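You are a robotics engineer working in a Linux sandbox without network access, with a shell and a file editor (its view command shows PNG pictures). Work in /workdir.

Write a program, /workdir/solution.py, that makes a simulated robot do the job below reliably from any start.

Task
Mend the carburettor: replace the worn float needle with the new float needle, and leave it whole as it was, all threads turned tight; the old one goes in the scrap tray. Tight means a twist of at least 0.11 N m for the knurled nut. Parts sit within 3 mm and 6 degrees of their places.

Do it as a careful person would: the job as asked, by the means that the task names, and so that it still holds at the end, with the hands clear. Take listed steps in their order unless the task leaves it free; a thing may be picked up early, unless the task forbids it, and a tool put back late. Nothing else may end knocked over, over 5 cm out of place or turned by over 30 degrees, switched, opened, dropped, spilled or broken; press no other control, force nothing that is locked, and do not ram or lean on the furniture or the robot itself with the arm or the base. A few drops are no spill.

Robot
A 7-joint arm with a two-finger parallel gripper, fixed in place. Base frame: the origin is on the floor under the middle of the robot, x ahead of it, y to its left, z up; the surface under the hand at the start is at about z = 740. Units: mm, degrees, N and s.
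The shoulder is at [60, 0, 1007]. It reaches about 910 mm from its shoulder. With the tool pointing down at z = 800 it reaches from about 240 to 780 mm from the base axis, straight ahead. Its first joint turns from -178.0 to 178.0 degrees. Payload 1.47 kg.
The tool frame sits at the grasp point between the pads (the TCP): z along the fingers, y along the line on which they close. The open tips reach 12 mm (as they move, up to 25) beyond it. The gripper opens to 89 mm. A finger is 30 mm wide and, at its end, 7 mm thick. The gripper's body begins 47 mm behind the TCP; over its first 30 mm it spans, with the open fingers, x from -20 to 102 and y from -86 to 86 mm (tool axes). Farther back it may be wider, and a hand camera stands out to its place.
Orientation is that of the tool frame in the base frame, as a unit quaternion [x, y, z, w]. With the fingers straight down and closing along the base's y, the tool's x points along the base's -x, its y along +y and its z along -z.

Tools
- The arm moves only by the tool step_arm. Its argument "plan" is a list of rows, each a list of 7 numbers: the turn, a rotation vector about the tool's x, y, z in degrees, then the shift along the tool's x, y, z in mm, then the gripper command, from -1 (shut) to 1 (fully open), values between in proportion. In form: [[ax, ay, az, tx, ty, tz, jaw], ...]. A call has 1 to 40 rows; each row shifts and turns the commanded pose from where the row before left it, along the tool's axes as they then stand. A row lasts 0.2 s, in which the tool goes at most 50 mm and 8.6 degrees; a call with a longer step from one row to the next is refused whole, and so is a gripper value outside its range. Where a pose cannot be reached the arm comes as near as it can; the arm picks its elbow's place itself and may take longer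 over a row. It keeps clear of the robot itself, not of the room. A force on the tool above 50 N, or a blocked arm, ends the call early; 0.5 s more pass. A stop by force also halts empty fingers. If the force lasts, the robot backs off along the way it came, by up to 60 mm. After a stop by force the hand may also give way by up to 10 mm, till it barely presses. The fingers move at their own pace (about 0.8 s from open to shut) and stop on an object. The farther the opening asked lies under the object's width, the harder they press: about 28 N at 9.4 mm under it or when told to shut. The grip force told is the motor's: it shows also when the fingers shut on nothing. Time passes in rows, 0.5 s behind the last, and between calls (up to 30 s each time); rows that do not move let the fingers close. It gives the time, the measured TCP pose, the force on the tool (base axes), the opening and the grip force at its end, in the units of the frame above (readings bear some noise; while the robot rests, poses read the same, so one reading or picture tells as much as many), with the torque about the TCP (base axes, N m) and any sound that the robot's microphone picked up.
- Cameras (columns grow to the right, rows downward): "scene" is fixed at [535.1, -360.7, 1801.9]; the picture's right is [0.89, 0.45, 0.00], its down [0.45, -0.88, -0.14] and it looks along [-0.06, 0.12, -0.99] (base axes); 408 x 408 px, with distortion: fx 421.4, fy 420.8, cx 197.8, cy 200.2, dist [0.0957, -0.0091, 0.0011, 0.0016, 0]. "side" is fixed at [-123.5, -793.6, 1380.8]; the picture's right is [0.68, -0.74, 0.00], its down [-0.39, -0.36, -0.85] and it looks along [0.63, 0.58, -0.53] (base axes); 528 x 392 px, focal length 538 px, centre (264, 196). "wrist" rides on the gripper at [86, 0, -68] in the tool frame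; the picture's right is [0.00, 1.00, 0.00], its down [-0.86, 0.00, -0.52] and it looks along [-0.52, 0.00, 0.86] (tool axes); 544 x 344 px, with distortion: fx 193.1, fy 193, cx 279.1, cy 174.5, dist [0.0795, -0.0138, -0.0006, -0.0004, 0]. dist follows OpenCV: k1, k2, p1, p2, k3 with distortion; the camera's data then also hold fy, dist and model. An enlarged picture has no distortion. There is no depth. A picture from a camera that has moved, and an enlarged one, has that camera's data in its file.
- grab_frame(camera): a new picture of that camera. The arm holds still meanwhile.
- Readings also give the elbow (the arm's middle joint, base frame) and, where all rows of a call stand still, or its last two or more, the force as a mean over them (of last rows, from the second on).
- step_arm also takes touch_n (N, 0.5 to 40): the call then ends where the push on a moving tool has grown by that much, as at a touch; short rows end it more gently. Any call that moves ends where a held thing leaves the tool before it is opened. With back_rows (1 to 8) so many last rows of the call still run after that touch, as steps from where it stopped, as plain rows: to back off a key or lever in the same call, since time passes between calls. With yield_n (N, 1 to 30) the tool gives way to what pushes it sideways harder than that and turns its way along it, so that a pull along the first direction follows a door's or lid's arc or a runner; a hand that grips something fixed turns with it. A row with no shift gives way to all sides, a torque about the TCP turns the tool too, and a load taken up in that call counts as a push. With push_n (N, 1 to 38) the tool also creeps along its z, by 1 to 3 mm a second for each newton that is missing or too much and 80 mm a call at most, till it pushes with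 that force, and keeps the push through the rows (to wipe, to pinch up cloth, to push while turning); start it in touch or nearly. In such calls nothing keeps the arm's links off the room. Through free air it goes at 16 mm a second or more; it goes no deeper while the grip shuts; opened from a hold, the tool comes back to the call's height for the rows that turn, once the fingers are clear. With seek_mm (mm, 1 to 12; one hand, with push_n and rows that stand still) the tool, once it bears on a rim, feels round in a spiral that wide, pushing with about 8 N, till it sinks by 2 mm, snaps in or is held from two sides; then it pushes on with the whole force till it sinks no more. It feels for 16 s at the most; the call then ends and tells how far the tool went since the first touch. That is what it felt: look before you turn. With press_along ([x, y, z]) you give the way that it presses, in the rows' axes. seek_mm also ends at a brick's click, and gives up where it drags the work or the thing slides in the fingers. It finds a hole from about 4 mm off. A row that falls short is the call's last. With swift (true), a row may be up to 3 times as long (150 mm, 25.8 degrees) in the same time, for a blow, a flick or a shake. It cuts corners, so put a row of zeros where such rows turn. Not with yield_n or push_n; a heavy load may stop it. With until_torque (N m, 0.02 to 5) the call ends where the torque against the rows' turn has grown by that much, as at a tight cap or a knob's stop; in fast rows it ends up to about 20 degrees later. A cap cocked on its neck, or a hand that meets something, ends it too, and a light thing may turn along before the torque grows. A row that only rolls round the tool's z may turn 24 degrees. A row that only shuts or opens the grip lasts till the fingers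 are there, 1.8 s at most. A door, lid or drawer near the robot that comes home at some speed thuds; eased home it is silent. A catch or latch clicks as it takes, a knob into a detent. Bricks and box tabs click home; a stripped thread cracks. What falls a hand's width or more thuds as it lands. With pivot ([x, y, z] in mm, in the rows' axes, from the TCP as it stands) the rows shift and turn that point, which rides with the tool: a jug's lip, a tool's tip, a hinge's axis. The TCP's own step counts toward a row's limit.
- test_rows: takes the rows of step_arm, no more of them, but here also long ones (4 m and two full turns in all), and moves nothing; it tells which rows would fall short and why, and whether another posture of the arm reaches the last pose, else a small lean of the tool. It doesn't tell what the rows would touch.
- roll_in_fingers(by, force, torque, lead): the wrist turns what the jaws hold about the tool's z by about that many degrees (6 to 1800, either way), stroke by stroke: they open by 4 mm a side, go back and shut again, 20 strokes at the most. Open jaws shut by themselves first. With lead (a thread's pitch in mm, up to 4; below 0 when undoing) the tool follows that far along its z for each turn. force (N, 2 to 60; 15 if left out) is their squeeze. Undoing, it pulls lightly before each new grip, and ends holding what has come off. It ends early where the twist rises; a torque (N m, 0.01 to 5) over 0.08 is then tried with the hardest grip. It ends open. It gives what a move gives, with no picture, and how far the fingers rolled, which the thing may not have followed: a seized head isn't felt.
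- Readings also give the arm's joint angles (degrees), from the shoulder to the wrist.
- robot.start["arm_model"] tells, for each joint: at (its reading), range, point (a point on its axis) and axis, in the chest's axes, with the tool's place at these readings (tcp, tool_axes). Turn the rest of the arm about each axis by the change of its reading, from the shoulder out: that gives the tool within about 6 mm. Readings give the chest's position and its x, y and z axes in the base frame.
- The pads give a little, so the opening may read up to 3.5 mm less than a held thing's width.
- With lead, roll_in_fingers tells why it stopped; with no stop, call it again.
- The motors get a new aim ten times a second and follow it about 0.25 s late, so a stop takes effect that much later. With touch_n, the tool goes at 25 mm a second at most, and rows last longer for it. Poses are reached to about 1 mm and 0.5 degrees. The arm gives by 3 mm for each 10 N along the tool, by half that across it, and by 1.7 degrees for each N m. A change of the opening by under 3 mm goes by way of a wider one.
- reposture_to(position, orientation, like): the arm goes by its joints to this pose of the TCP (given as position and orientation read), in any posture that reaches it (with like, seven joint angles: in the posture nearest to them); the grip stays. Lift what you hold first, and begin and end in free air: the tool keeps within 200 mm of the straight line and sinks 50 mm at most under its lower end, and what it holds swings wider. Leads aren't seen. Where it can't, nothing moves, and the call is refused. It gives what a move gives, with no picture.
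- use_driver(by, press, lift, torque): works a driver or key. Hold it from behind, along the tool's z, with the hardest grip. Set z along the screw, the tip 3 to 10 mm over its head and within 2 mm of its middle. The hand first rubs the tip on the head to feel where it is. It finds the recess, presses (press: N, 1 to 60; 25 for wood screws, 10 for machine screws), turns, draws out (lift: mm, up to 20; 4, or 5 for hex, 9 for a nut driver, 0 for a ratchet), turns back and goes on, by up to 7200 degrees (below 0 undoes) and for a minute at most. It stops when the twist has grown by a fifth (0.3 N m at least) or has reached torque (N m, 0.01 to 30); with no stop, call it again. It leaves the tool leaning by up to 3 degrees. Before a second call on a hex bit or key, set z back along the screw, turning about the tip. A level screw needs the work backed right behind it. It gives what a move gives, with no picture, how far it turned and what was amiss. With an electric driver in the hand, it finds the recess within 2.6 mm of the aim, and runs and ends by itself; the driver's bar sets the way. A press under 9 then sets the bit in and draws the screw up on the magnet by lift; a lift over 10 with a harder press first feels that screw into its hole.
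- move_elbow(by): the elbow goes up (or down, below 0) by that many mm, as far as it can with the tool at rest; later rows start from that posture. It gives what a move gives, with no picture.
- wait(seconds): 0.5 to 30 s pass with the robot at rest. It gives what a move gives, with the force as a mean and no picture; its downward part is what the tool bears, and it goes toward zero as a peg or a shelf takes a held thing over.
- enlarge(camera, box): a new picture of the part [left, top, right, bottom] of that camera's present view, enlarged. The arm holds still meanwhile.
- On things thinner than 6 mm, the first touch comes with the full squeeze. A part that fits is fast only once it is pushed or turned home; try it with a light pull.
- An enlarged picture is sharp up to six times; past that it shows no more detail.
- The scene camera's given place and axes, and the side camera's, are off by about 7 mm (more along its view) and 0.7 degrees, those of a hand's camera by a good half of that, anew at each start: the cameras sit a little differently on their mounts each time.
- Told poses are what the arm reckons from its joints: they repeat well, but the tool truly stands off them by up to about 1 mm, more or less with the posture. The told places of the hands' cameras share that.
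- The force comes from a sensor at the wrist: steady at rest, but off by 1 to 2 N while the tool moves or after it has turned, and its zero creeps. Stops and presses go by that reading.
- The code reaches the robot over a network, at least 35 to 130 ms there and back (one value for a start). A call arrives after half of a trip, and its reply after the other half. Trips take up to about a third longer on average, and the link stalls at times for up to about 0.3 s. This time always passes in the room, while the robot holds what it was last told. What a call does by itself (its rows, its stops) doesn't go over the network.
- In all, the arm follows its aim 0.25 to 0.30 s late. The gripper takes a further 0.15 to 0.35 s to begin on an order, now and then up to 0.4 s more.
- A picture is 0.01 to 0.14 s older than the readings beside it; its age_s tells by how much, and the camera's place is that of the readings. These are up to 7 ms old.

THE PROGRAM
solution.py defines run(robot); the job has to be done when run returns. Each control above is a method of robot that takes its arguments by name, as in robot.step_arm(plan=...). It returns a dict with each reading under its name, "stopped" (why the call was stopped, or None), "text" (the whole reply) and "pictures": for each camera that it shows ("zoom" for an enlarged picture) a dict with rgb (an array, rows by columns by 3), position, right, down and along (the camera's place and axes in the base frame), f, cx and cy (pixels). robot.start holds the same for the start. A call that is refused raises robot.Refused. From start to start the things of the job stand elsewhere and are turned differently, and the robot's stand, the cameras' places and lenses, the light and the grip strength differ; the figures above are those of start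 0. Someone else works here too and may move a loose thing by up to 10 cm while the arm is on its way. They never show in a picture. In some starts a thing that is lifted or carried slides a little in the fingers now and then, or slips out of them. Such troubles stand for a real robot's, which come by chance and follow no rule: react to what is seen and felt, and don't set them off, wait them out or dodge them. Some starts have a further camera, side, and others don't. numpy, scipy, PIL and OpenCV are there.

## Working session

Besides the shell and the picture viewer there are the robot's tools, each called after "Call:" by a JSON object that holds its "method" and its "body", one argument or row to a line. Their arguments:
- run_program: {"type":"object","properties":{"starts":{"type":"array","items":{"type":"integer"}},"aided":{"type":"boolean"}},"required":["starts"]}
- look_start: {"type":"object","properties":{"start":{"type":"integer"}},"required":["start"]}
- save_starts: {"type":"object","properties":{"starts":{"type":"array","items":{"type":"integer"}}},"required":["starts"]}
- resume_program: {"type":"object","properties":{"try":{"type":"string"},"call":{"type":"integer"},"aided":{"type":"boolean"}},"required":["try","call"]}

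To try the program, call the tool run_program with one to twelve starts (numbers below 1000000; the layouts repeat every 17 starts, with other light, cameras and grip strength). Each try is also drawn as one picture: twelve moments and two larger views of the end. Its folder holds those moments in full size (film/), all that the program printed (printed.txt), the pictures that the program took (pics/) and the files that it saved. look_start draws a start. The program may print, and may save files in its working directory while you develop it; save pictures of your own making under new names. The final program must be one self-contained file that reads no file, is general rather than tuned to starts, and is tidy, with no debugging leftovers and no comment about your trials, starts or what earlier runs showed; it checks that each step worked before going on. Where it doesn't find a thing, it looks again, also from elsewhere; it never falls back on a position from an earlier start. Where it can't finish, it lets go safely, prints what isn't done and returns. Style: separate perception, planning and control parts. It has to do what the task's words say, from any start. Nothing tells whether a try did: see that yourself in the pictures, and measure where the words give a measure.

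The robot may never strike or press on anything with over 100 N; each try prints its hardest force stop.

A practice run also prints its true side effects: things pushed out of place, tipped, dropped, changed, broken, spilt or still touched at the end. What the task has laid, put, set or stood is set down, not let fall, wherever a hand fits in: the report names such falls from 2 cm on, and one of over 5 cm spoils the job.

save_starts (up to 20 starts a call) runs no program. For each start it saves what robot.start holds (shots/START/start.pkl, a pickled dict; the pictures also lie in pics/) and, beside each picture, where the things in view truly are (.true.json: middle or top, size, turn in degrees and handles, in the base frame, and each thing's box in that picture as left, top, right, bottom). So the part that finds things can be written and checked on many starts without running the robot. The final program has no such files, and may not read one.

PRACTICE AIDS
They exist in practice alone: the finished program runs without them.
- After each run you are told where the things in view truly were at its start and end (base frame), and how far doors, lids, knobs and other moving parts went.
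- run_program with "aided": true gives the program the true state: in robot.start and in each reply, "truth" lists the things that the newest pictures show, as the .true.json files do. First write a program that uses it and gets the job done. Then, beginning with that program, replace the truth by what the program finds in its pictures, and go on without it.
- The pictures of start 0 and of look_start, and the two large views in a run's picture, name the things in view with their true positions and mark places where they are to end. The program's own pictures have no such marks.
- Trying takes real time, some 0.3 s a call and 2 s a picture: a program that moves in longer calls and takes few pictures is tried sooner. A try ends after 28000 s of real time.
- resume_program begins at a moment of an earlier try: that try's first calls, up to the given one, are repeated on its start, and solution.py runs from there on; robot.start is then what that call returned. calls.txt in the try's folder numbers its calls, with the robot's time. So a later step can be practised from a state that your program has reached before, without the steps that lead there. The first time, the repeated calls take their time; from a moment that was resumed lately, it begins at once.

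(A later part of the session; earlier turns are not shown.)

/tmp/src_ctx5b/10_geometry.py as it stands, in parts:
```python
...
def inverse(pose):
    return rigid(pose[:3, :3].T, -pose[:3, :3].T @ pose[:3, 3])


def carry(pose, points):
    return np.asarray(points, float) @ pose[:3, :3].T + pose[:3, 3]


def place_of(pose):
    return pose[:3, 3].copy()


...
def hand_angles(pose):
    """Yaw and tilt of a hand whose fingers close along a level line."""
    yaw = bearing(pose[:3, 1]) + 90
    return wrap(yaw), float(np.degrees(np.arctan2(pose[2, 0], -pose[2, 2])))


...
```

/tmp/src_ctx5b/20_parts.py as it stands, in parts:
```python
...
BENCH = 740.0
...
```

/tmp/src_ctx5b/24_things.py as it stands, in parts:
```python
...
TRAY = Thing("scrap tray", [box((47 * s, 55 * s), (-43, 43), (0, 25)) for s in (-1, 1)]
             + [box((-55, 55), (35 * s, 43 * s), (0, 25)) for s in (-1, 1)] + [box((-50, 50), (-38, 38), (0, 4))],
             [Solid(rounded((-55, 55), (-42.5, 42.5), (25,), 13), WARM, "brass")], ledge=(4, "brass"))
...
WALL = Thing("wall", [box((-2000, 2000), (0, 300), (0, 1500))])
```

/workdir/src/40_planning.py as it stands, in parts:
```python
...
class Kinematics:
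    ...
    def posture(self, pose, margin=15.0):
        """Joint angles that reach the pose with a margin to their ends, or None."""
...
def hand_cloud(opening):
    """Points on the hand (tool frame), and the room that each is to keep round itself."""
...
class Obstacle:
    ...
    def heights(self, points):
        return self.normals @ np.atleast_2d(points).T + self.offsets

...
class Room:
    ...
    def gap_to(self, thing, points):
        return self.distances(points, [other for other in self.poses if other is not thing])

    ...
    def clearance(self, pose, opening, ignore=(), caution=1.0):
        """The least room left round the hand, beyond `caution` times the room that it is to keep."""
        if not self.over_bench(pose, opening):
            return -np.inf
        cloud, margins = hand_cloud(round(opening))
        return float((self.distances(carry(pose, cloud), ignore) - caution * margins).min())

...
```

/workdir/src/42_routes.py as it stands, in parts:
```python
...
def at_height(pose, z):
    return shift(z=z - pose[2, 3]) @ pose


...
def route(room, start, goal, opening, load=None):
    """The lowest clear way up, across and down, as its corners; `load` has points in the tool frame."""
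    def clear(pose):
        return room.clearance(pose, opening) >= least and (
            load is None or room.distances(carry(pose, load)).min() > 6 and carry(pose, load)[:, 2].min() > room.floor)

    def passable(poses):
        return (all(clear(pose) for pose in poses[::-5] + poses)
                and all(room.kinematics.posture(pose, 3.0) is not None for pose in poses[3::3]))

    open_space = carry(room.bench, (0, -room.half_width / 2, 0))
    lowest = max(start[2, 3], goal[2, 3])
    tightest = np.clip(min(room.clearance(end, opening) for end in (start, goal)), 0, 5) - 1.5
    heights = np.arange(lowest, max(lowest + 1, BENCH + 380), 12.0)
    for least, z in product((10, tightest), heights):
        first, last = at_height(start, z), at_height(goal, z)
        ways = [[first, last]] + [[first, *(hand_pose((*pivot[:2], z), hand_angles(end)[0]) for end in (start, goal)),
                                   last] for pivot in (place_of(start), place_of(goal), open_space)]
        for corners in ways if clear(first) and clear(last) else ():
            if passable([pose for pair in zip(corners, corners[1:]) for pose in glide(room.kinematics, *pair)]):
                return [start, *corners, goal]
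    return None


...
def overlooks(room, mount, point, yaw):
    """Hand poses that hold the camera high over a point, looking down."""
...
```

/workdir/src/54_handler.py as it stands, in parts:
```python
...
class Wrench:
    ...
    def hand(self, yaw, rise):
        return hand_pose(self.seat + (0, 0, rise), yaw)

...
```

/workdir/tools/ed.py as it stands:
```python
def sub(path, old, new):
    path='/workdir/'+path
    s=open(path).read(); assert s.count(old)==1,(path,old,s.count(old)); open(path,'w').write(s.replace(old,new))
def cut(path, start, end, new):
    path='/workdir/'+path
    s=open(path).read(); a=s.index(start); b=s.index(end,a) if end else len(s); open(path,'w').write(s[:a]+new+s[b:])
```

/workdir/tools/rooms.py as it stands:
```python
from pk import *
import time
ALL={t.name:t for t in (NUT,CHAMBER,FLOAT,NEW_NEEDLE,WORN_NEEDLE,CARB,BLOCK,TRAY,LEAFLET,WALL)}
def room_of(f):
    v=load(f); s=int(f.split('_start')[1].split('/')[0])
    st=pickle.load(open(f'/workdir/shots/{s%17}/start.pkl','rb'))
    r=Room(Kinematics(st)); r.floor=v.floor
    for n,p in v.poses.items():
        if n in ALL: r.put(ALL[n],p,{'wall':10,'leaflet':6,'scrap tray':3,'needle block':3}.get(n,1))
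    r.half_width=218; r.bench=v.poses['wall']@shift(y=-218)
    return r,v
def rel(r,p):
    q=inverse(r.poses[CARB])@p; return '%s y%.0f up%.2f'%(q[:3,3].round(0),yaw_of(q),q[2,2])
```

```bash
cd /workdir && cat > /tmp/t6.py <<'EOF'
import sys; sys.path.insert(0,'/workdir/tools')
from rooms import *
f=sorted(glob.glob('/workdir/runs/026_start117/*.pkl'))[-1]; r,v=room_of(f); mount=inverse(v.hand)@v.pose
print(f, rel(r,v.hand), hand_angles(v.hand), v.opening, r.clearance(v.hand,v.opening))
for z in range(int(v.hand[2,3]),BENCH.__int__()+400,30):
    p=at_height(v.hand,z); print(z, round(r.clearance(p,v.opening),1), r.kinematics.posture(p,3.0) is not None, {t.name:round(float(r.gap_to(t,carry(p,hand_cloud(57)[0])).min())) for t in r.poses if t in (WALL,)})
for g in overlooks(r,mount,place_of(r.poses[TRAY]),0):
    print(rel(r,g),g[2,3],hand_angles(g),r.clearance(g,v.opening))
print(WALL.bulk)
EOF
python3 /tmp/t6.py; tail -30 runs/026_start117/said.txt | cut -c1-220; cat src/50_control.py
```

```text
/workdir/runs/026_start117/d035_inspect_float.pkl [-169.  151.  163.] y-0 up-1.00 (-90.1620809807041, 0.16208098070414326) 56.8 -3.5401349093308454
903 -3.5 True {'wall': -2}
933 -3.5 True {'wall': -2}
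963 -3.5 True {'wall': -2}
993 -3.5 True {'wall': -2}
1023 -3.5 True {'wall': -2}
1053 -3.5 True {'wall': -2}
1083 -3.5 True {'wall': -2}
1113 -3.5 True {'wall': -2}
[195. -66. 339.] y90 up-0.86 1078.6259094354193 (0.0, 31.0) 191.53651570007892
[ 195. -105.  335.] y90 up-0.79 1074.689630677656 (0.0, 38.0) 209.83940766142956
[195. -13. 348.] y90 up-0.94 1087.5340513878364 (0.0, 19.999999999999996) 125.82220445876266
[234. -30. 339.] y-180 up-0.86 1078.6259094354193 (90.0, 31.0) 121.88327145526313
[181. -30. 348.] y-180 up-0.94 1087.5340513878364 (90.0, 19.999999999999996) 130.04523050636962
[158. -27. 339.] y0 up-0.86 1078.6259094354193 (-90.0, 31.0) 126.39554902082637
[120. -27. 335.] y0 up-0.79 1074.689630677656 (-90.0, 38.0) 125.59881296102813
[212. -27. 348.] y0 up-0.94 1087.5340513878364 (-90.0, 19.999999999999996) 128.43379919601225
[198.  10. 339.] y-90 up-0.86 1078.6259094354193 (-180.0, 31.0) 21.771624357894098
[198. -44. 348.] y-90 up-0.94 1087.5340513878364 (-180.0, 19.999999999999996) 121.90691980306258
[array([[-2000.,     0.,     0.],
       [-2000.,     0.,  1500.],
       [-2000.,   300.,     0.],
       [-2000.,   300.,  1500.],
       [ 2000.,     0.,     0.],
       [ 2000.,     0.,  1500.],
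       [ 2000.,   300.,     0.],
       [ 2000.,   300.,  1500.]])]
[11 t16] calibrate 0.72 [ 79.5   1.4 -58.8]
[16 t16] note_loose_furniture scrap tray [196.5 -29.    0. ] y180 needle block [-170.2   50.2    0. ] y-180
[20 t16] spot new needle 0.74 [-130.2  -70.3    0. ] y90 up1.00
[24 t35] feel_floor 740.01
[30 t48] measure_carburettor 0.60 err [-0.3  0.1  0. ] z739.5
[34 t54] recognise new needle 0.66 [-131.2  -71.4    0.5] y88 up1.00 err [-0.4  0.5  0.1] true tilt 0 next 0.20/0 d017
[41 t70] take new needle yaw 103 tilt 0 op 6.8
[44 t78] lower new needle [  30.  -105.     0.5] y-120 up1.00 yaw 60 tilt 0 short -0.5
[51 t87] recognise new needle 0.54 [  30.  -104.     0.3] y91 up1.00 err [-0.4  0.3 -0.2] true tilt 0 next 0.17/0 d019
[57 t97] confirm nut 0.65 [  0.3   0.2 107.4] y0 up1.00 err [-0.2 -0.2 -0.1] d021
[119 t217] undo done range 180
[121 t220] pose_in_hand nut 0.73 shift [ 0.4 -0.  -0.3] rot -0.0 err [-0.5  0.  -0.7] d023
[123 t225] lower nut [  90.  -105.     0.5] y-180 up1.00 yaw -180 tilt 0 short -0.3
[129 t234] recognise nut 0.66 [  89.4 -104.8    0.4] y93 up1.00 err [-0.3 -0.  -0.1] true tilt 0 next 0.53/-1 d024
[133 t242] confirm chamber 0.58 [ 0.1 -0.  72. ] y0 up1.00 err [-0.3 -0.2  0. ] d026
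[138 t252] take chamber yaw 0 tilt 0 op 58.0
[140 t255] pose_in_hand chamber 0.47 shift [0.3 0.  0.7] rot -0.4 err [ 0.  -0.5 -1.6] d028
[142 t260] lower chamber [-45.  135.    0.5] y-30 up1.00 yaw -30 tilt 0 short -0.4
[150 t270] recognise chamber 0.65 [-43.8 135.2   0.2] y150 up1.00 err [-0.1 -0.4  0.2] true tilt 0 next 0.52/-1 d029
[155 t280] confirm float 0.54 [ 0.1 -0.5 71.7] y1 up1.00 err [-0.7  0.3 -0.7] d031
[160 t290] take float yaw 0 tilt 0 op 44.8
[163 t295] pose_in_hand float 0.63 shift [-0.6  0.   0.7] rot -0.3 err [-0.5 -0.3 -1. ] d033
[165 t300] lower float [-165.   150.     0.5] y0 up1.00 yaw 0 tilt 0 short -0.2
[171 t313] recognise float 0.65 [-165.5  150.6    0.5] y0 up1.00 err [-0.4 -0.6  0. ] true tilt 0 next 0.51/-1 d034
[171 t313] try_travel NO WAY
[171 t313] try_travel NO WAY
[171 t313] try_travel NO WAY
[171 t313] try_travel NO WAY
[171 t313] try_travel NO WAY
[172 t323] END cpu 41 j3max 40 j7max 144
# ======================================================================================================
# Control
# ======================================================================================================

class Arm:
    """Moves the tool through poses of the base frame and keeps the last readings."""

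    def __init__(self, robot):
        self.robot = robot
        self.jaw = 1.0
        self.read(robot.start)
        self.aim = self.pose

    def read(self, reply):
        self.reply = reply
        self.pose = rigid(Rotation.from_quat(reply["orientation"]).as_matrix(), reply["position"])
        self.opening = reply["opening"]
        self.joints = np.array(reply["joint angles"])
        self.grip_force = reply["gripper_force"]

    @property
    def yaw(self):
        return hand_angles(self.pose)[0]

    def follow(self, poses, stride=40.0, swing=8.0, **stops):
        """Goes through the poses; tells why it stopped on the way, or None."""
        path = [self.aim]
        for pose in poses:
            last = path[-1]
            count = int(np.ceil(max(distance(last, pose) / stride, angle_between(last, pose) / swing, 1)))
            path += [between(last, pose, done / count) for done in range(1, count + 1)]
        steps = [inverse(one) @ other for one, other in zip(path, path[1:])]
        rows = [[*Rotation.from_matrix(step[:3, :3]).as_rotvec(degrees=True).tolist(), *step[:3, 3].tolist(), self.jaw]
                for step in steps]
        for first in range(0, len(rows), 40):
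            self.read(self.robot.step_arm(plan=rows[first:first + 40], **stops))
            if self.reply["stopped"]:
                self.aim = self.pose
                return self.reply["stopped"]
        self.aim = path[-1]
        return None

    def go(self, *poses, **options):
        """Goes through the poses, where nothing is expected to be in the way."""
        reason = self.follow(poses, **options)
        if reason:
            raise Mishap(f"the arm stopped: {reason}")

    def settle(self):
        """In free air: keeps the reckoned aim from drifting away from the readings."""
        astray = distance(self.aim, self.pose) > 2 or angle_between(self.aim, self.pose) > 1.5
        self.aim = between(self.aim, self.pose, 1.0 if astray else 0.1)

    def feel(self, goal, force=3.0, stride=1.5):
        """Creeps to the goal; tells whether it touched something before it got there."""
        start = self.aim
        reason = self.follow([goal], stride, touch_n=force)
        if reason and "as much as was asked" not in reason:
            raise Mishap(f"the arm stopped: {reason}")
        if reason:
            line = place_of(goal) - place_of(start)
            self.aim = between(start, goal, (place_of(self.pose) - place_of(start)) @ line / (line @ line + 1e-9))
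        return bool(reason)

    def set_opening(self, opening):
        self.jaw = float(np.clip(2 * opening / FULL_OPENING - 1, -1, 1))
        self.read(self.robot.step_arm(plan=[[0, 0, 0, 0, 0, 0, self.jaw]]))

    def reposture(self, pose, joints):
        self.read(self.robot.reposture_to(position=pose[:3, 3].tolist(), like=joints.tolist(),
                                          orientation=Rotation.from_matrix(pose[:3, :3]).as_quat().tolist()))
        self.aim = self.pose

    def raise_elbow(self):
        """The elbow drifts to the side on the way; this brings it back over the line from shoulder to wrist."""
        for _ in range(2):
            if 30 < abs(self.joints[2]) < 90:
                self.read(self.robot.move_elbow(by=200))


class Pilot:
    """Takes the hand from place to place, clear of the things in the room."""

    def __init__(self, arm, room):
        self.arm, self.room = arm, room

    def set_opening(self, opening):
        """Moves the empty fingers, after rising as far as they need for it."""
        pose, sweep = self.arm.aim, np.linspace(self.arm.opening, opening, 6)
        while min(self.room.clearance(pose, gap) for gap in sweep) < 4 and pose[2, 3] < BENCH + 200:
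            pose = shift(z=10) @ pose
        if pose is not self.arm.aim:
            self.arm.go(pose)
        self.arm.set_opening(opening)

    def travel(self, goals, load=None):
        if not self.try_travel(goals, load):
            raise Mishap("there is no clear way for the hand")

    def try_travel(self, goals, load=None):
        """Goes to the first of the goals to which there is a clear way; tells whether there was one."""
        for goal in islice(goals, 6):
            corners = route(self.room, self.arm.aim, goal, self.arm.opening, load)
            if corners:
                legs = [glide(self.room.kinematics, start, end, 30.0, 7.5)[1:] + [end, end]
                        for start, end in zip(corners, corners[1:])
                        if distance(start, end) + angle_between(start, end) > 0.1]
                self.arm.go(*chain(*legs), goal)
                self.arm.raise_elbow()
                self.arm.settle()
                return True
        return False
```

```bash
cd /workdir && cat > /tmp/e1.py <<'EOF'
import sys; sys.path.insert(0,'/workdir/tools')
from ed import *
sub('src/42_routes.py','''    tightest = np.clip(min(room.clearance(end, opening) for end in (start, goal)), 0, 5) - 1.5
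''','''    tightest = np.clip(min(room.clearance(end, opening) for end in (start, goal)), -8, 5) - 1.5
''')
sub('src/42_routes.py','''    for least, z in product((10, tightest), heights):
''','''    for least, z in chain(product((10, max(tightest, -1.5)), heights), product([tightest], heights[::-1])):
''')
EOF
python3 /tmp/e1.py && cat tools/pk.py | head -30; tools/dev.sh; python3 /tmp/t5.py 2>&1 | tail -3
```

```text
import glob,pickle,sys,cv2,numpy as np
sys.path.insert(0,'/workdir/tools')
from mont import mont
exec(''.join(open(f).read() for f in sorted(glob.glob('/workdir/src/*.py'))))
np.set_printoptions(precision=2,suppress=True,linewidth=200)
def load(f):
    d=pickle.load(open(f,'rb')); v=View(dict(right=[1,0,0],down=[0,1,0],along=[0,0,1],position=[0,0,0],rgb=d['rgb'],f=1,cx=0,cy=0)); v.__dict__.update(d); v.name=f; return v
def bgr(v,g=0.8,label=True):
    im=(255*(v.rgb[...,::-1]/255.)**g).astype(np.uint8)
    if label: cv2.putText(im,v.name.replace('/workdir/','').replace('runs/','').replace('.pkl',''),(3,12),0,0.45,(0,255,255),1)
    return im
def tpose(t): return upright((*t['centre'][:2],t['foot_top_z'][0]),t['yaw'])
def draw(v,solids,pose,im=None,col=(0,0,255),k=1):
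    if im is None: im=cv2.resize(bgr(v),None,fx=k,fy=k,interpolation=cv2.INTER_CUBIC)
    r=rim_of(v,solids,pose,4)
    for p in r.pixels: cv2.circle(im,tuple(np.rint(((p+.5)*k-.5)*8).astype(int)),int(2*k+2),col,-1,cv2.LINE_AA,3)
    return im
def views(s,tag): return [load(f) for f in sorted(glob.glob(f'/workdir/v/s{s}/d*_{tag}.pkl'))]
def truth(s): return load(sorted(glob.glob(f'/workdir/v/s{s}/d*.pkl'))[-1]).truth
def carb_of(s):
    c=truth(s)['float chamber']; return upright((*c['centre'][:2],740),c['yaw'])
if __name__=='__main__':
    mont([bgr(load(f)) for f in sys.argv[4:]],sys.argv[1],int(sys.argv[2]),float(sys.argv[3]))
Move [  -7. -112.    4.] y45 up0.00 32 (120.00194132590667, 2.4171447028723775e-47)
Move [-317.   40.   34.] y15 up0.00 70 (13.31204835029439, -10.0)
[True, True, True, True, True, True, True, True, True, True]
```

```bash
cd /workdir && cat src/54_handler.py src/60_job.py
```

```text
class Handler:
    """Takes parts up and puts them down."""
    PECKS = ((0, 0), (1.3, 0), (-1.3, 0), (0, 1.3), (0, -1.3), (2.6, 0), (-2.6, 0))

    def __init__(self, arm, eyes, room, pilot):
        self.arm, self.eyes, self.room, self.pilot = arm, eyes, room, pilot
        self.thing, self.grip = None, None

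    def landing(self, thing, pose):
        """The height at which the open finger tips land round a part."""
        if self.room.at_home(thing, pose):
            return self.room.poses[CARB][2, 3] + thing.posts
        return self.room.ground(thing, pose)[0]

    def headroom(self, thing, pose):
        """How far over this pose a part is carried."""
        return thing.draw if self.room.at_home(thing, pose) else APPROACH

    def holds(self, grip):
        return abs(self.arm.opening - grip.width + 1) < 3.5 and self.arm.grip_force > 8

    def squeeze(self, thing, grip):
        self.arm.set_opening(max(grip.width - 12, 0))
        if not self.holds(grip):
            raise Mishap(f"the fingers have not closed on the {thing.name}")

    def land(self, thing, hand, on_tips=True):
        """Creeps to a pose beside a part; by touch where the finger tips have to land."""
        if not on_tips:
            self.arm.feel(hand, stride=3.0)
        elif not self.arm.feel(shift(z=3) @ hand, stride=3.0):
            self.arm.feel(shift(z=-3) @ hand, 2.0, 0.8)
        if distance(self.arm.pose, hand) > 3.5:
            self.room.bumps.append(hand)
            raise Mishap(f"the fingers met something on their way to the {thing.name}")

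    def reach_for(self, thing, pose, grip):
        """Brings the open fingers round the part."""
        hand = pose @ grip.frame
        self.pilot.set_opening(grip.gap)
        self.pilot.travel([hand @ shift(z=-APPROACH)])
        self.land(thing, hand, underside(hand, grip.gap) < self.landing(thing, pose) + 1.5)

    def lift(self, thing, grip, height):
        self.thing, self.grip = thing, grip
        self.room.remove(thing)
        self.arm.go(shift(z=height) @ self.arm.aim, stride=10.0)

    def take(self, thing, pose, grip):
        self.reach_for(thing, pose, grip)
        self.squeeze(thing, grip)
        self.lift(thing, grip, self.headroom(thing, pose))

    def held_pose(self):
        return self.arm.pose @ inverse(self.grip.frame)

    def check_hold(self, goal):
        """Looks at the held part.  A big one that has slid is used as it now lies; the needle is taken afresh."""
        thing, grip = self.thing, self.grip
        if not self.holds(grip):
            raise Mishap(f"the {thing.name} has slipped")
        if thing in (NEW_NEEDLE, WORN_NEEDLE) and not self.room.at_home(thing, goal):
            return
        view = self.eyes.close_up(carry(self.held_pose(), thing.middle), thing.radius + 12)
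        if thing is NEW_NEEDLE:
            if grip.rank == 0 and tip_astray(view, self.held_pose()) > 1.6:
                raise Mishap("the new needle has slid in the fingers")
            return
        slide = slide_in_hand(view, thing, self.held_pose())
        if (np.abs(slide) > (1.8, 1.8, 2.5)).any():
            self.grip = grip._replace(frame=grip.frame @ shift(*-slide))

    def hover(self, goal):
        """Carries the held part to over its goal."""
        over = shift(z=self.headroom(self.thing, goal)) @ goal
        self.pilot.travel([over @ self.grip.frame], carry(inverse(self.grip.frame), self.thing.corners))
        self.check_hold(goal)
        if distance(self.arm.aim, over @ self.grip.frame) > 1:
            self.arm.go(over @ self.grip.frame, stride=10.0)

    def lower(self, goal):
        """Lowers the held part till it touches; tells how far short of the goal that was."""
        arm, hand = self.arm, goal @ self.grip.frame
        if not arm.feel(shift(z=4) @ hand, stride=3.0) and not arm.feel(shift(z=-10) @ hand, stride=1.0):
            raise Mishap(f"there is nothing under the {self.thing.name}")
        return arm.pose[2, 3] - hand[2, 3]

    def seat(self, goal):
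        """Lowers the held part into its place on the carburettor, trying a little to each side if it catches."""
        for peck in self.PECKS:
            aside = shift(*self.arm.pose[:3, :2] @ peck) @ goal
            self.arm.go(at_height(aside @ self.grip.frame, self.arm.aim[2, 3]), stride=3.0)
            if self.lower(aside) < 2.3:
                return
            self.arm.go(shift(z=4) @ self.arm.aim, stride=3.0)
        raise Mishap(f"the {self.thing.name} does not go into its place")

    def put(self, goal):
        """Carries the held part to its goal, sets it down by touch and lets go."""
        arm, thing = self.arm, self.thing
        self.hover(goal)
        if self.room.at_home(thing, goal):
            self.seat(goal)
            rise = self.landing(thing, goal) + 1.2 - underside(arm.aim, self.grip.gap)
            if rise > 0:
                arm.go(shift(z=rise) @ arm.aim)
        elif self.lower(goal) > 12:
            raise Mishap(f"something is in the way of the {thing.name}")
        self.room.put(thing, goal)
        self.release(self.grip.gap)

    def release(self, gap):
        self.thing = None
        self.arm.set_opening(gap)
        self.arm.go(self.arm.aim @ shift(z=-APPROACH), stride=10.0)

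    def shove(self, thing, move):
        """Feels for the ground behind a part, and pushes the part along with the finger tips."""
        arm = self.arm
        self.pilot.set_opening(NEARLY_SHUT)
        self.pilot.travel([shift(z=APPROACH) @ move.start])
        self.land(thing, move.start)
        arm.go(shift(z=1.3) @ arm.aim)
        arm.feel(shift(*move.way) @ arm.aim, 4.0, 2.0)
        arm.go(shift(*-move.way / 15) @ arm.aim, shift(z=APPROACH) @ arm.aim, stride=10.0)
        self.room.put(thing, move.goal, 8)

    def carry_out(self, thing, move):
        if isinstance(move, Shove):
            return self.shove(thing, move)
        self.take(thing, move.source, move.grip)
        self.put(move.goal)

    def set_aside(self):
        """Sets the held part down on the open bench, resting much as it hangs."""
        room, thing, grip, pose = self.room, self.thing, self.grip, self.held_pose()
        for rest in nearest_rests(thing, pose):
            for place in sorted(free_places(room, thing, rest), key=lambda place: angle_between(place, pose) // 45):
                hand = place @ grip.frame
                hand = shift(z=np.clip(room.floor - underside(hand, grip.width), 0, 8)) @ hand
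                if is_level(room, hand, grip) and room.allows(hand, grip.gap, caution=2.5):
                    return self.put(place)
        raise Trouble(f"there is no room to set the {thing.name} down")

    def recover(self):
        """After a mishap: ends with empty, open fingers clear of the work."""
        arm, thing = self.arm, self.thing
        if thing and self.holds(self.grip):
            arm.go(at_height(arm.aim, arm.aim[2, 3] + 45), stride=10.0)
            return self.set_aside()
        if thing:
            self.room.put(thing, upright((*arm.pose[:2, 3], self.room.floor), yaw_of(self.held_pose())), 8)
        self.release(max(arm.opening + 10, 20) if arm.grip_force > 8 else arm.opening)


class Wrench:
    """Turns the nut on its stud, stroke by stroke."""
    PITCH = 1.0
    THREAD = 6.0        # how far over its seat the nut meets the stud's thread
    SNUG, TIGHT = 0.09, 0.125       # N m

    def __init__(self, arm, room, handler):
        self.arm, self.room, self.handler = arm, room, handler
        self.grip = NUT.grips[0]
        self.seat = place_of(room.home(NUT) @ self.grip.frame)
        self.low, self.high = turning_range(room, room.home(NUT) @ self.grip.frame, self.grip.gap, [NUT])
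        self.lead = self.PITCH * (self.high - self.low) / 360

    def hand(self, yaw, rise):
        return hand_pose(self.seat + (0, 0, rise), yaw)

    def nut(self, yaw, rise):
        return self.hand(yaw, rise) @ inverse(self.grip.frame)

    def roll(self, start, end, rise, swing=18.5, **stops):
        poses = [self.hand(yaw, rise) for yaw in np.linspace(start, end, 3)]
        return self.arm.follow(poses, swing=swing, **stops)

    def regrip(self, yaw, rise):
        """Lets go, turns to the yaw and grips again."""
        middle = (self.low + self.high) / 2
        self.arm.set_opening(self.grip.gap)
        if self.roll(middle + wrap(self.arm.yaw - middle), yaw, rise):
            raise Mishap("the hand met something as it turned back")
        self.handler.squeeze(NUT, self.grip)

    def holds_fast(self):
        """Pulls lightly on the nut."""
        return self.arm.feel(shift(z=4) @ self.arm.aim, 4.0, 1.0)

    def undo(self):
        """Unscrews the nut and ends holding it over the stud."""
        self.handler.reach_for(NUT, self.nut(self.low, 0), self.grip)
        self.handler.squeeze(NUT, self.grip)
        for rise in np.arange(0, 2 * self.THREAD, self.lead):
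            if self.roll(self.low, self.high, rise):
                raise Mishap("the hand met something as it undid the nut")
            if not self.holds_fast():
                return self.handler.lift(NUT, self.grip, NUT.draw - rise)
            self.regrip(self.low, rise + self.lead)
        raise Trouble("the nut does not come off")

    def start_thread(self):
        """Sets the held nut on the stud and turns it till the thread holds it."""
        handler, goal = self.handler, self.nut(self.high, self.THREAD)
        handler.hover(goal)
        handler.seat(goal)
        on_stud = self.arm.aim @ inverse(handler.grip.frame)
        self.arm.go(*(shift(z=-0.8) @ on_stud @ turn("z", yaw) @ handler.grip.frame
                      for yaw in np.linspace(0, self.low - self.high, 13)), swing=18.5)
        if not self.holds_fast():
            raise Mishap("the nut has not taken the thread")
        handler.thing = None
        self.room.put(NUT, self.room.home(NUT))

    def do_up(self):
        """Screws the nut down till it stops and then as hard as the fingers can; tells the twist by a slow turn."""
        rise = self.arm.pose[2, 3] - self.seat[2]
        for _ in range(int(2 * self.THREAD / self.lead)):
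            self.regrip(self.high, rise)
            rise = max(rise - self.lead, 0.0)
            if self.roll(self.high, self.low, rise + self.lead / 2, until_torque=self.SNUG):
                self.regrip(self.high, rise)
                self.roll(self.high, self.high - 30, rise, 3.0)
                self.regrip(self.high, rise)
                if self.roll(self.high, self.high - 30, rise, 3.0, until_torque=self.TIGHT):
                    return self.handler.release(self.grip.gap)
        raise Trouble("the nut does not come tight")


# ======================================================================================================
# The job
# ======================================================================================================

class Job:
    """The steps in their order; each goes on till a look shows that it is done."""
    TRIES = 12

    def __init__(self, robot):
        self.arm = Arm(robot)
        self.eyes = Eyes(robot, self.arm)
        self.room = Room(Kinematics(robot.start))
        self.pilot = Pilot(self.arm, self.room)
        self.scout = Scout(self.arm, self.eyes, self.room, self.pilot)
        self.handler = Handler(self.arm, self.eyes, self.room, self.pilot)

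    def persist(self, attempt):
        """Repeats an attempt till it finds nothing left to do; clears up after each mishap."""
        upset = False
        for _ in range(self.TRIES):
            try:
                if upset:
                    self.handler.recover()
                    upset = False
                if attempt():
                    return
            except Mishap as mishap:
                print(f"Trying again: {mishap}.")
                upset = True
        raise Trouble("too many tries went wrong")

    def plan(self, thing, goals=(), fitting=False):
        """The part to move next, and its move: the given part, or a loose one that keeps the hand from it."""
        room, pose = self.room, self.room.poses[thing]
        move = next_move(room, thing, pose, self.arm.yaw, goals, fitting)
        if move:
            return thing, move
        gaps = {other: room.gap_to(other, carry(pose, thing.middle)) for other in (CHAMBER, FLOAT, NUT, NEW_NEEDLE)
                if other is not thing and other in room.poses and not room.is_fitted(other)}
        for other in sorted((other for other in gaps if gaps[other] < 70), key=gaps.get):
            move = next_move(room, other, self.scout.locate(other), self.arm.yaw)
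            if move:
                return other, move
        raise Trouble(f"the hand cannot get at the {thing.name}")

    def move(self, thing, goals=(), fitting=False):
        self.handler.carry_out(*self.plan(thing, goals, fitting))

    def is_ready(self, thing):
        """Whether a part stands clear of the carburettor, so that it can be taken up and fitted in one move."""
        room, pose = self.room, self.room.poses[thing]
        return not is_over(CARB, room.poses[CARB], place_of(pose)) and bool(
            choose_move(room, thing, fitting_grips(room, thing, pose, 0), free_places(room, thing, UPRIGHT)))

    def lies_by_carburettor(self, pose):
        """Whether the new needle lies where the fitted chamber leaves no room for the hand."""
        middle = carry(pose, NEW_NEEDLE.middle)
        return not is_upright(pose) and middle[2] < self.room.floor + 20 and self.room.gap_to(CARB, middle) < 20

    def stand_new_needle(self):
        """A lying needle is stood up by way of the chamber's top, the one place where the hand can lie level."""
        def attempt():
            pose = self.scout.locate(NEW_NEEDLE)
            return self.is_ready(NEW_NEEDLE) or self.lies_by_carburettor(pose) or self.move(NEW_NEEDLE)

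        self.persist(attempt)

    def take_off(self, thing):
        def attempt():
            pose = self.scout.locate(thing)
            if not is_over(CARB, self.room.poses[CARB], place_of(pose)):
                return True
            if thing is NUT and self.room.at_home(NUT, pose):
                Wrench(self.arm, self.room, self.handler).undo()
                return self.handler.set_aside()
            return self.move(thing)

        self.persist(attempt)

    def scrap_worn_needle(self):
        def attempt():
            tray = self.scout.locate_tray()
            pose = self.scout.locate(WORN_NEEDLE)
            places = [tray @ shift(x, 0, TRAY.ledge[0]) @ attitude for rest in WORN_NEEDLE.rests[:2]
                      for x in (0, -15, 15) for attitude in all_round(rest, 30)]
            places = [place for place in places if is_upright(place) == is_upright(pose)]
            return is_over(TRAY, tray, carry(pose, WORN_NEEDLE.middle), 8) or self.move(WORN_NEEDLE, places)

        self.persist(attempt)

    def fit(self, thing):
        def attempt():
            self.scout.locate(thing)
            return self.room.is_fitted(thing) or self.move(thing, [self.room.home(thing)], True)

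        self.persist(attempt)

    def fit_new_needle(self):
        def attempt():
            room, pose = self.room, self.scout.locate(NEW_NEEDLE)
            if is_upright(pose):
                return room.is_fitted(NEW_NEEDLE) or self.move(NEW_NEEDLE, [room.home(NEW_NEEDLE)], True)
            if room.gap_to(CARB, place_of(pose)) < 45:
                return self.move(NEW_NEEDLE, free_places(room, NEW_NEEDLE, NEW_NEEDLE.rests[1]))
            self.fit(CHAMBER)
            self.stand_new_needle()
            return self.take_off(CHAMBER)

        self.persist(attempt)

    def screw_on_nut(self):
        def attempt():
            pose = self.scout.locate(NUT)
            wrench = Wrench(self.arm, self.room, self.handler)
            if self.room.at_home(NUT, pose):
                self.handler.reach_for(NUT, upright(place_of(pose), wrench.low), wrench.grip)
            else:
                thing, move = self.plan(NUT, [wrench.nut(wrench.high, wrench.THREAD)], True)
                if not self.room.at_home(NUT, move.goal):
                    return self.handler.carry_out(thing, move)
                self.handler.take(NUT, move.source, move.grip)
                wrench.start_thread()
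            wrench.do_up()
            return True

        self.persist(attempt)
        self.persist(lambda: self.scout.locate(NUT) is not None)
        if not self.room.is_fitted(NUT):
            raise Trouble("the nut has jammed short of its seat")

    def steps(self):
        return [("find the work", self.scout.survey),
                ("stand the new needle ready", self.stand_new_needle),
                ("undo the nut", lambda: self.take_off(NUT)),
                ("lift the chamber off", lambda: self.take_off(CHAMBER)),
                ("take the float out", lambda: self.take_off(FLOAT)),
                ("put the worn needle in the scrap tray", self.scrap_worn_needle),
                ("put the new needle in", self.fit_new_needle),
                ("put the float back", lambda: self.fit(FLOAT)),
                ("put the chamber back", lambda: self.fit(CHAMBER)),
                ("screw the nut tight", self.screw_on_nut)]

    def stand_clear(self):
        if self.handler.thing or self.arm.grip_force > 8:
            self.handler.recover()
        self.arm.go(at_height(self.arm.aim, max(self.arm.aim[2, 3], BENCH + 260)))


def run(robot):
    job = Job(robot)
    steps = job.steps()
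    try:
        while steps:
            steps[0][1]()
            steps.pop(0)
    except (Trouble, robot.Refused) as trouble:
        print(f"Stopped: {trouble}. Not done: {'; '.join(name for name, _ in steps)}.")
    try:
        job.stand_clear()
    except (Trouble, robot.Refused) as trouble:
        print(f"The hand is not clear of the work: {trouble}.")
```

Call:
{"method": "run_program", "body": {
  "starts": [114,116,117,118,119,120,121,122,123,124,125,126]
}}

```text
start 114: the program ran to its end; ended at 662 s after 341 calls; force stops 0; side effects: none; picture: runs/029_start114/film.png
truly, at the start (base frame, mm): float chamber middle [155.0, -488.0, 829.0], turned -135.0 degrees; knurled nut middle [155.0, -488.0, 854.0], turned -135.0 degrees; carb scrap top [-7.0, -608.0, 744.0], turned -135.0 degrees
truly, at the end (base frame, mm): float chamber middle [156.0, -488.0, 829.0], turned -135.0 degrees; knurled nut middle [155.0, -488.0, 854.0], turned 162.0 degrees; worn float needle middle [-7.0, -607.0, 754.0], turned -165.0 degrees; carb scrap top [-7.0, -608.0, 744.0], turned -135.0 degrees; needle block middle [311.0, -403.0, 750.0], turned -135.0 degrees; scrap tray middle [-7.0, -608.0, 752.0], turned -135.0 degrees; carburettor leaflet middle [-3.0, -826.0, 873.0], turned -135.0 degrees
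[341 t662] END cpu 39 j3max 66 j7max 134

start 116: the program ran to its end; ended at 740 s after 414 calls; force stops 0; side effects: none; picture: runs/029_start116/film.png
truly, at the start (base frame, mm): new float needle middle [348.0, 369.0, 743.0], turned -141.0 degrees; float chamber middle [417.0, 297.0, 829.0], turned -45.0 degrees; knurled nut middle [417.0, 297.0, 854.0], turned -45.0 degrees; carb scrap top [537.0, 134.0, 744.0], turned -45.0 degrees; scrap tray middle [537.0, 134.0, 752.0], turned -45.0 degrees
truly, at the end (base frame, mm): float chamber middle [418.0, 297.0, 829.0], turned -45.0 degrees; knurled nut middle [133.0, 111.0, 53.0], turned 141.0 degrees; carb scrap top [537.0, 134.0, 744.0], turned -45.0 degrees; scrap tray middle [537.0, 134.0, 752.0], turned -45.0 degrees; needle block middle [332.0, 453.0, 750.0], turned -45.0 degrees
[131 t261] step_arm STOPPED: stopped in row 8: the held thing left the tool; the commanded pose is now the measured one
Trying again: the arm stopped: stopped in row 8: the held thing left the tool; the commanded pose is now the measured one.
[335 t628] step_arm STOPPED: stopped in row 13: the held thing left the tool; the commanded pose is now the measured one
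Trying again: the arm stopped: stopped in row 13: the held thing left the tool; the commanded pose is now the measured one.
Stopped: the nut is nowhere to be seen. Not done: screw the nut tight.
[414 t740] END cpu 84 j3max 116 j7max 166

start 117: the program ran to its end; ended at 643 s after 343 calls; force stops 0; side effects: none; picture: runs/029_start117/film.png
truly, at the start (base frame, mm): new float needle middle [334.0, -54.0, 750.0], turned -119.0 degrees; float chamber middle [405.0, -185.0, 829.0], turned -90.0 degrees; knurled nut middle [405.0, -185.0, 854.0], turned -90.0 degrees; carb scrap top [375.0, -385.0, 744.0], turned -90.0 degrees; needle block middle [455.0, -15.0, 750.0], turned -90.0 degrees
truly, at the end (base frame, mm): float chamber middle [405.0, -184.0, 829.0], turned -90.0 degrees; knurled nut middle [405.0, -185.0, 854.0], turned 75.0 degrees; worn float needle middle [377.0, -385.0, 754.0], turned -120.0 degrees; carb scrap top [375.0, -385.0, 744.0], turned -90.0 degrees; needle block middle [455.0, -15.0, 750.0], turned -90.0 degrees; scrap tray middle [375.0, -385.0, 752.0], turned -90.0 degrees; carburettor leaflet middle [543.0, -500.0, 873.0], turned -92.0 degrees
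[343 t643] END cpu 44 j3max 61 j7max 146

start 118: the program ran to its end; ended at 628 s after 331 calls; force stops 0; side effects: none; picture: runs/029_start118/film.png
truly, at the start (base frame, mm): new float needle middle [415.0, 378.0, 750.0], turned -26.0 degrees; float chamber middle [559.0, 297.0, 829.0], turned -45.0 degrees; knurled nut middle [559.0, 297.0, 854.0], turned -45.0 degrees; carb scrap top [642.0, 371.0, 744.0], turned 53.0 degrees
truly, at the end (base frame, mm): new float needle middle [570.0, 286.0, 822.0], turned -71.0 degrees; float chamber middle [559.0, 297.0, 829.0], turned -45.0 degrees; knurled nut middle [559.0, 297.0, 854.0], turned 72.0 degrees; carb scrap top [642.0, 371.0, 744.0], turned 53.0 degrees; scrap tray middle [642.0, 371.0, 752.0], turned 53.0 degrees; needle block middle [474.0, 453.0, 750.0], turned -45.0 degrees; carburettor leaflet middle [877.0, 142.0, 873.0], turned -50.0 degrees
Trying again: the fingers met something on their way to the chamber.
[331 t628] END cpu 43 j3max 32 j7max 140

start 119: the program ran to its end; ended at 611 s after 321 calls; force stops 0; side effects: none; picture: runs/029_start119/film.png
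truly, at the start (base frame, mm): new float needle middle [550.0, 105.0, 750.0], turned -127.0 degrees; float chamber middle [455.0, -135.0, 829.0], turned -90.0 degrees; knurled nut middle [455.0, -135.0, 854.0], turned -90.0 degrees; carb scrap top [550.0, -158.0, 744.0], turned -91.0 degrees; scrap tray middle [550.0, -158.0, 752.0], turned -91.0 degrees; carburettor leaflet middle [585.0, -465.0, 873.0], turned -93.0 degrees; needle block middle [505.0, 35.0, 750.0], turned -90.0 degrees
truly, at the end (base frame, mm): float chamber middle [455.0, -135.0, 829.0], turned -90.0 degrees; knurled nut middle [455.0, -135.0, 854.0], turned -142.0 degrees; worn float needle middle [552.0, -142.0, 754.0], turned -122.0 degrees; carb scrap top [550.0, -158.0, 744.0], turned -91.0 degrees; scrap tray middle [550.0, -158.0, 752.0], turned -91.0 degrees; needle block middle [505.0, 35.0, 750.0], turned -90.0 degrees; carburettor leaflet middle [585.0, -465.0, 873.0], turned -93.0 degrees
[321 t610] END cpu 39 j3max 27 j7max 148

start 120: the program ran to its end; ended at 525 s after 269 calls; force stops 0; side effects: none; picture: runs/029_start120/film.png
truly, at the start (base frame, mm): new float needle middle [412.0, 259.0, 743.0], turned -162.0 degrees; float chamber middle [453.0, 332.0, 829.0], turned -45.0 degrees; knurled nut middle [453.0, 332.0, 854.0], turned -45.0 degrees; carb scrap top [573.0, 170.0, 744.0], turned -45.0 degrees
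truly, at the end (base frame, mm): new float needle middle [415.0, 298.0, 744.0], turned -61.0 degrees; twin float middle [527.0, 449.0, 752.0], turned -60.0 degrees; float chamber middle [285.0, 396.0, 757.0], turned 0.0 degrees; knurled nut middle [492.0, 373.0, 751.0], turned -46.0 degrees; carb scrap top [573.0, 170.0, 744.0], turned -45.0 degrees; needle block middle [368.0, 488.0, 750.0], turned -45.0 degrees; scrap tray middle [573.0, 170.0, 752.0], turned -45.0 degrees; carburettor leaflet middle [794.0, 172.0, 873.0], turned -45.0 degrees
[147 t297] step_arm STOPPED: stopped in row 3: the held thing left the tool; the commanded pose is now the measured one
Trying again: the arm stopped: stopped in row 3: the held thing left the tool; the commanded pose is now the measured one.
[250 t492] step_arm STOPPED: stopped in row 19: the held thing left the tool; the commanded pose is now the measured one
Trying again: the arm stopped: stopped in row 19: the held thing left the tool; the commanded pose is now the measured one.
Stopped: the hand cannot get at the new needle. Not done: put the new needle in; put the float back; put the chamber back; screw the nut tight.
[269 t525] END cpu 58 j3max 43 j7max 158

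start 121: the program ran to its end; ended at 1011 s after 510 calls; force stops 0; side effects: none; picture: runs/029_start121/film.png
truly, at the start (base frame, mm): new float needle middle [459.0, 144.0, 743.0], turned 106.0 degrees; float chamber middle [455.0, -85.0, 829.0], turned -90.0 degrees; knurled nut middle [455.0, -85.0, 854.0], turned -90.0 degrees; carb scrap top [425.0, -285.0, 744.0], turned -90.0 degrees; needle block middle [505.0, 85.0, 750.0], turned -90.0 degrees; scrap tray middle [425.0, -285.0, 752.0], turned -90.0 degrees
truly, at the end (base frame, mm): float chamber middle [456.0, -84.0, 829.0], turned -90.0 degrees; knurled nut middle [455.0, -85.0, 854.0], turned -134.0 degrees; worn float needle middle [424.0, -285.0, 754.0], turned -120.0 degrees; carb scrap top [425.0, -285.0, 744.0], turned -90.0 degrees; needle block middle [505.0, 85.0, 750.0], turned -90.0 degrees; scrap tray middle [425.0, -285.0, 752.0], turned -90.0 degrees; carburettor leaflet middle [597.0, -386.0, 873.0], turned -91.0 degrees
[239 t463] step_arm STOPPED: stopped in row 13: the held thing left the tool; the commanded pose is now the measured one
Trying again: the arm stopped: stopped in row 13: the held thing left the tool; the commanded pose is now the measured one.
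[275 t540] step_arm STOPPED: stopped in row 7: the held thing left the tool; the commanded pose is now the measured one
Trying again: the arm stopped: stopped in row 7: the held thing left the tool; the commanded pose is now the measured one.
[408 t813] step_arm STOPPED: stopped in row 2: the held thing left the tool; the commanded pose is now the measured one
Trying again: the arm stopped: stopped in row 2: the held thing left the tool; the commanded pose is now the measured one.
[510 t1011] END cpu 64 j3max 47 j7max 163

start 122: the program ran to its end; ended at 685 s after 365 calls; force stops 0; side effects: none; picture: runs/029_start122/film.png
truly, at the start (base frame, mm): new float needle middle [472.0, 432.0, 750.0], turned -162.0 degrees; float chamber middle [523.0, 191.0, 829.0], turned -45.0 degrees; knurled nut middle [523.0, 191.0, 854.0], turned -45.0 degrees; carb scrap top [578.0, 289.0, 744.0], turned 62.0 degrees; carburettor leaflet middle [804.0, -32.0, 873.0], turned -62.0 degrees
truly, at the end (base frame, mm): float chamber middle [523.0, 191.0, 829.0], turned -45.0 degrees; knurled nut middle [523.0, 191.0, 854.0], turned 81.0 degrees; worn float needle middle [576.0, 288.0, 754.0], turned -88.0 degrees; carb scrap top [578.0, 289.0, 744.0], turned 62.0 degrees; scrap tray middle [578.0, 289.0, 752.0], turned 62.0 degrees; needle block middle [438.0, 346.0, 750.0], turned -45.0 degrees; carburettor leaflet middle [804.0, -32.0, 873.0], turned -62.0 degrees
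Trying again: the fingers have not closed on the nut.
[365 t685] END cpu 46 j3max 50 j7max 159

start 123: the program ran to its end; ended at 692 s after 358 calls; force stops 0; side effects: none; picture: runs/029_start123/film.png
truly, at the start (base frame, mm): new float needle middle [414.0, -184.0, 743.0], turned -89.0 degrees; float chamber middle [455.0, -85.0, 829.0], turned -90.0 degrees; knurled nut middle [455.0, -85.0, 854.0], turned -90.0 degrees; carb scrap top [425.0, -285.0, 744.0], turned -90.0 degrees; scrap tray middle [425.0, -285.0, 752.0], turned -90.0 degrees; needle block middle [505.0, 85.0, 750.0], turned -90.0 degrees; carburettor leaflet middle [591.0, -413.0, 873.0], turned -89.0 degrees
truly, at the end (base frame, mm): new float needle middle [455.0, -101.0, 822.0], turned -45.0 degrees; float chamber middle [455.0, -85.0, 829.0], turned -90.0 degrees; knurled nut middle [455.0, -85.0, 854.0], turned -139.0 degrees; worn float needle middle [425.0, -285.0, 754.0], turned -120.0 degrees; carb scrap top [425.0, -285.0, 744.0], turned -90.0 degrees; needle block middle [505.0, 85.0, 750.0], turned -90.0 degrees; scrap tray middle [425.0, -285.0, 752.0], turned -90.0 degrees; carburettor leaflet middle [591.0, -413.0, 873.0], turned -89.0 degrees
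[358 t692] END cpu 44 j3max 46 j7max 161

start 124: the program ran to its end; ended at 737 s after 389 calls; force stops 0; side effects: none; picture: runs/029_start124/film.png
truly, at the start (base frame, mm): float chamber middle [405.0, -185.0, 829.0], turned -90.0 degrees; knurled nut middle [405.0, -185.0, 854.0], turned -90.0 degrees; carb scrap top [375.0, -385.0, 744.0], turned -90.0 degrees; needle block middle [455.0, -15.0, 750.0], turned -90.0 degrees
truly, at the end (base frame, mm): float chamber middle [405.0, -185.0, 829.0], turned -90.0 degrees; knurled nut middle [405.0, -185.0, 854.0], turned 49.0 degrees; worn float needle middle [374.0, -384.0, 754.0], turned -121.0 degrees; carb scrap top [375.0, -385.0, 744.0], turned -90.0 degrees; needle block middle [455.0, -15.0, 750.0], turned -90.0 degrees; scrap tray middle [375.0, -385.0, 752.0], turned -90.0 degrees; carburettor leaflet middle [541.0, -518.0, 873.0], turned -90.0 degrees
Trying again: the new needle does not go into its place.
[389 t736] END cpu 41 j3max 56 j7max 149

start 125: the program ran to its end; ended at 636 s after 330 calls; force stops 0; side effects: none; picture: runs/029_start125/film.png
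truly, at the start (base frame, mm): float chamber middle [488.0, 297.0, 829.0], turned -45.0 degrees; knurled nut middle [488.0, 297.0, 854.0], turned -45.0 degrees; carb scrap top [608.0, 134.0, 744.0], turned -45.0 degrees; needle block middle [403.0, 453.0, 750.0], turned -45.0 degrees
truly, at the end (base frame, mm): float chamber middle [488.0, 297.0, 829.0], turned -45.0 degrees; knurled nut middle [488.0, 297.0, 854.0], turned 71.0 degrees; worn float needle middle [609.0, 134.0, 754.0], turned -75.0 degrees; carb scrap top [608.0, 134.0, 744.0], turned -45.0 degrees; needle block middle [403.0, 453.0, 750.0], turned -45.0 degrees; scrap tray middle [608.0, 134.0, 752.0], turned -45.0 degrees; carburettor leaflet middle [822.0, 152.0, 873.0], turned -45.0 degrees
[330 t636] END cpu 40 j3max 45 j7max 135

start 126: the program ran to its end; ended at 674 s after 340 calls; force stops 0; side effects: none; picture: runs/029_start126/film.png
truly, at the start (base frame, mm): float chamber middle [453.0, 262.0, 829.0], turned -45.0 degrees; knurled nut middle [453.0, 262.0, 854.0], turned -45.0 degrees; carb scrap top [516.0, 362.0, 744.0], turned -138.0 degrees; needle block middle [368.0, 417.0, 750.0], turned -45.0 degrees; scrap tray middle [516.0, 362.0, 752.0], turned -138.0 degrees
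truly, at the end (base frame, mm): float chamber middle [453.0, 262.0, 829.0], turned -45.0 degrees; knurled nut middle [453.0, 262.0, 854.0], turned -138.0 degrees; worn float needle middle [503.0, 351.0, 754.0], turned 41.0 degrees; carb scrap top [516.0, 362.0, 744.0], turned -138.0 degrees; scrap tray middle [516.0, 362.0, 752.0], turned -138.0 degrees; needle block middle [368.0, 417.0, 750.0], turned -45.0 degrees; carburettor leaflet middle [729.0, 145.0, 873.0], turned -46.0 degrees
[340 t674] END cpu 39 j3max 37 j7max 146
```

```bash
cd /workdir && python3 tools/rep.py 029 2>&1 | cut -c1-230 | head -90
```

```text
== 114 L12 341 t662 | END cpu 39 j3max 66 j7max 134 
== 116 L14 414 t740 | new needle up0.00 | 131:!try_travel: row 8: held thing left tool | nut up0.00 | 304:short nut 5.3 | nut up0.00 | 335:!try_travel: row 13: held thing left tool | r.00 | 349:spot | c.09 | r.00 | r.21 | 379:spot

== 117 L15 343 t643 | END cpu 44 j3max 61 j7max 146 
== 118 L16 331 t628 | 226:!take:fingers met something on their way to chamber | END cpu 43 j3max 32 j7max 140 
== 119 L0 321 t610 | tip_astray 1.54 | END cpu 39 j3max 27 j7max 148 
== 120 L1 269 t525 | new needle up0.00 | 147:!try_travel: row 3: held thing left tool | r.00 | 166:spot | nut up0.00 | 250:!try_travel: row 19: held thing left tool | r.25 | 264:spot | new needle up0.00 | END cpu 58 j3max 43 j7max
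== 121 L2 510 t1011 | new needle up0.00 | 239:!try_travel: row 13: held thing left tool | r.46 | new needle up0.00 | 275:!try_travel: row 7: held thing left tool | new needle up0.00 | 408:!try_travel: row 2: held thing left tool |
== 122 L3 365 t685 | c.47 | 209:short new needle 2.8 | 213:short new needle 4.2 | 272:!take:fingers have not closed on nut | r.00 | 286:spot | END cpu 46 j3max 50 j7max 159 
== 123 L4 358 t692 | new needle up0.00 | END cpu 44 j3max 46 j7max 161 
== 124 L5 389 t736 | 209:short new needle 2.6 | 212:short new needle 6.1 | 216:short new needle 2.7 | 220:short new needle 2.8 | 223:short new needle 5.7 | 226:short new needle 7.6 | 230:short new needle 4.0 | END cpu 41 j3max 56 
== 125 L6 330 t636 | END cpu 40 j3max 45 j7max 135 
== 126 L7 340 t674 | END cpu 39 j3max 37 j7max 146 
```

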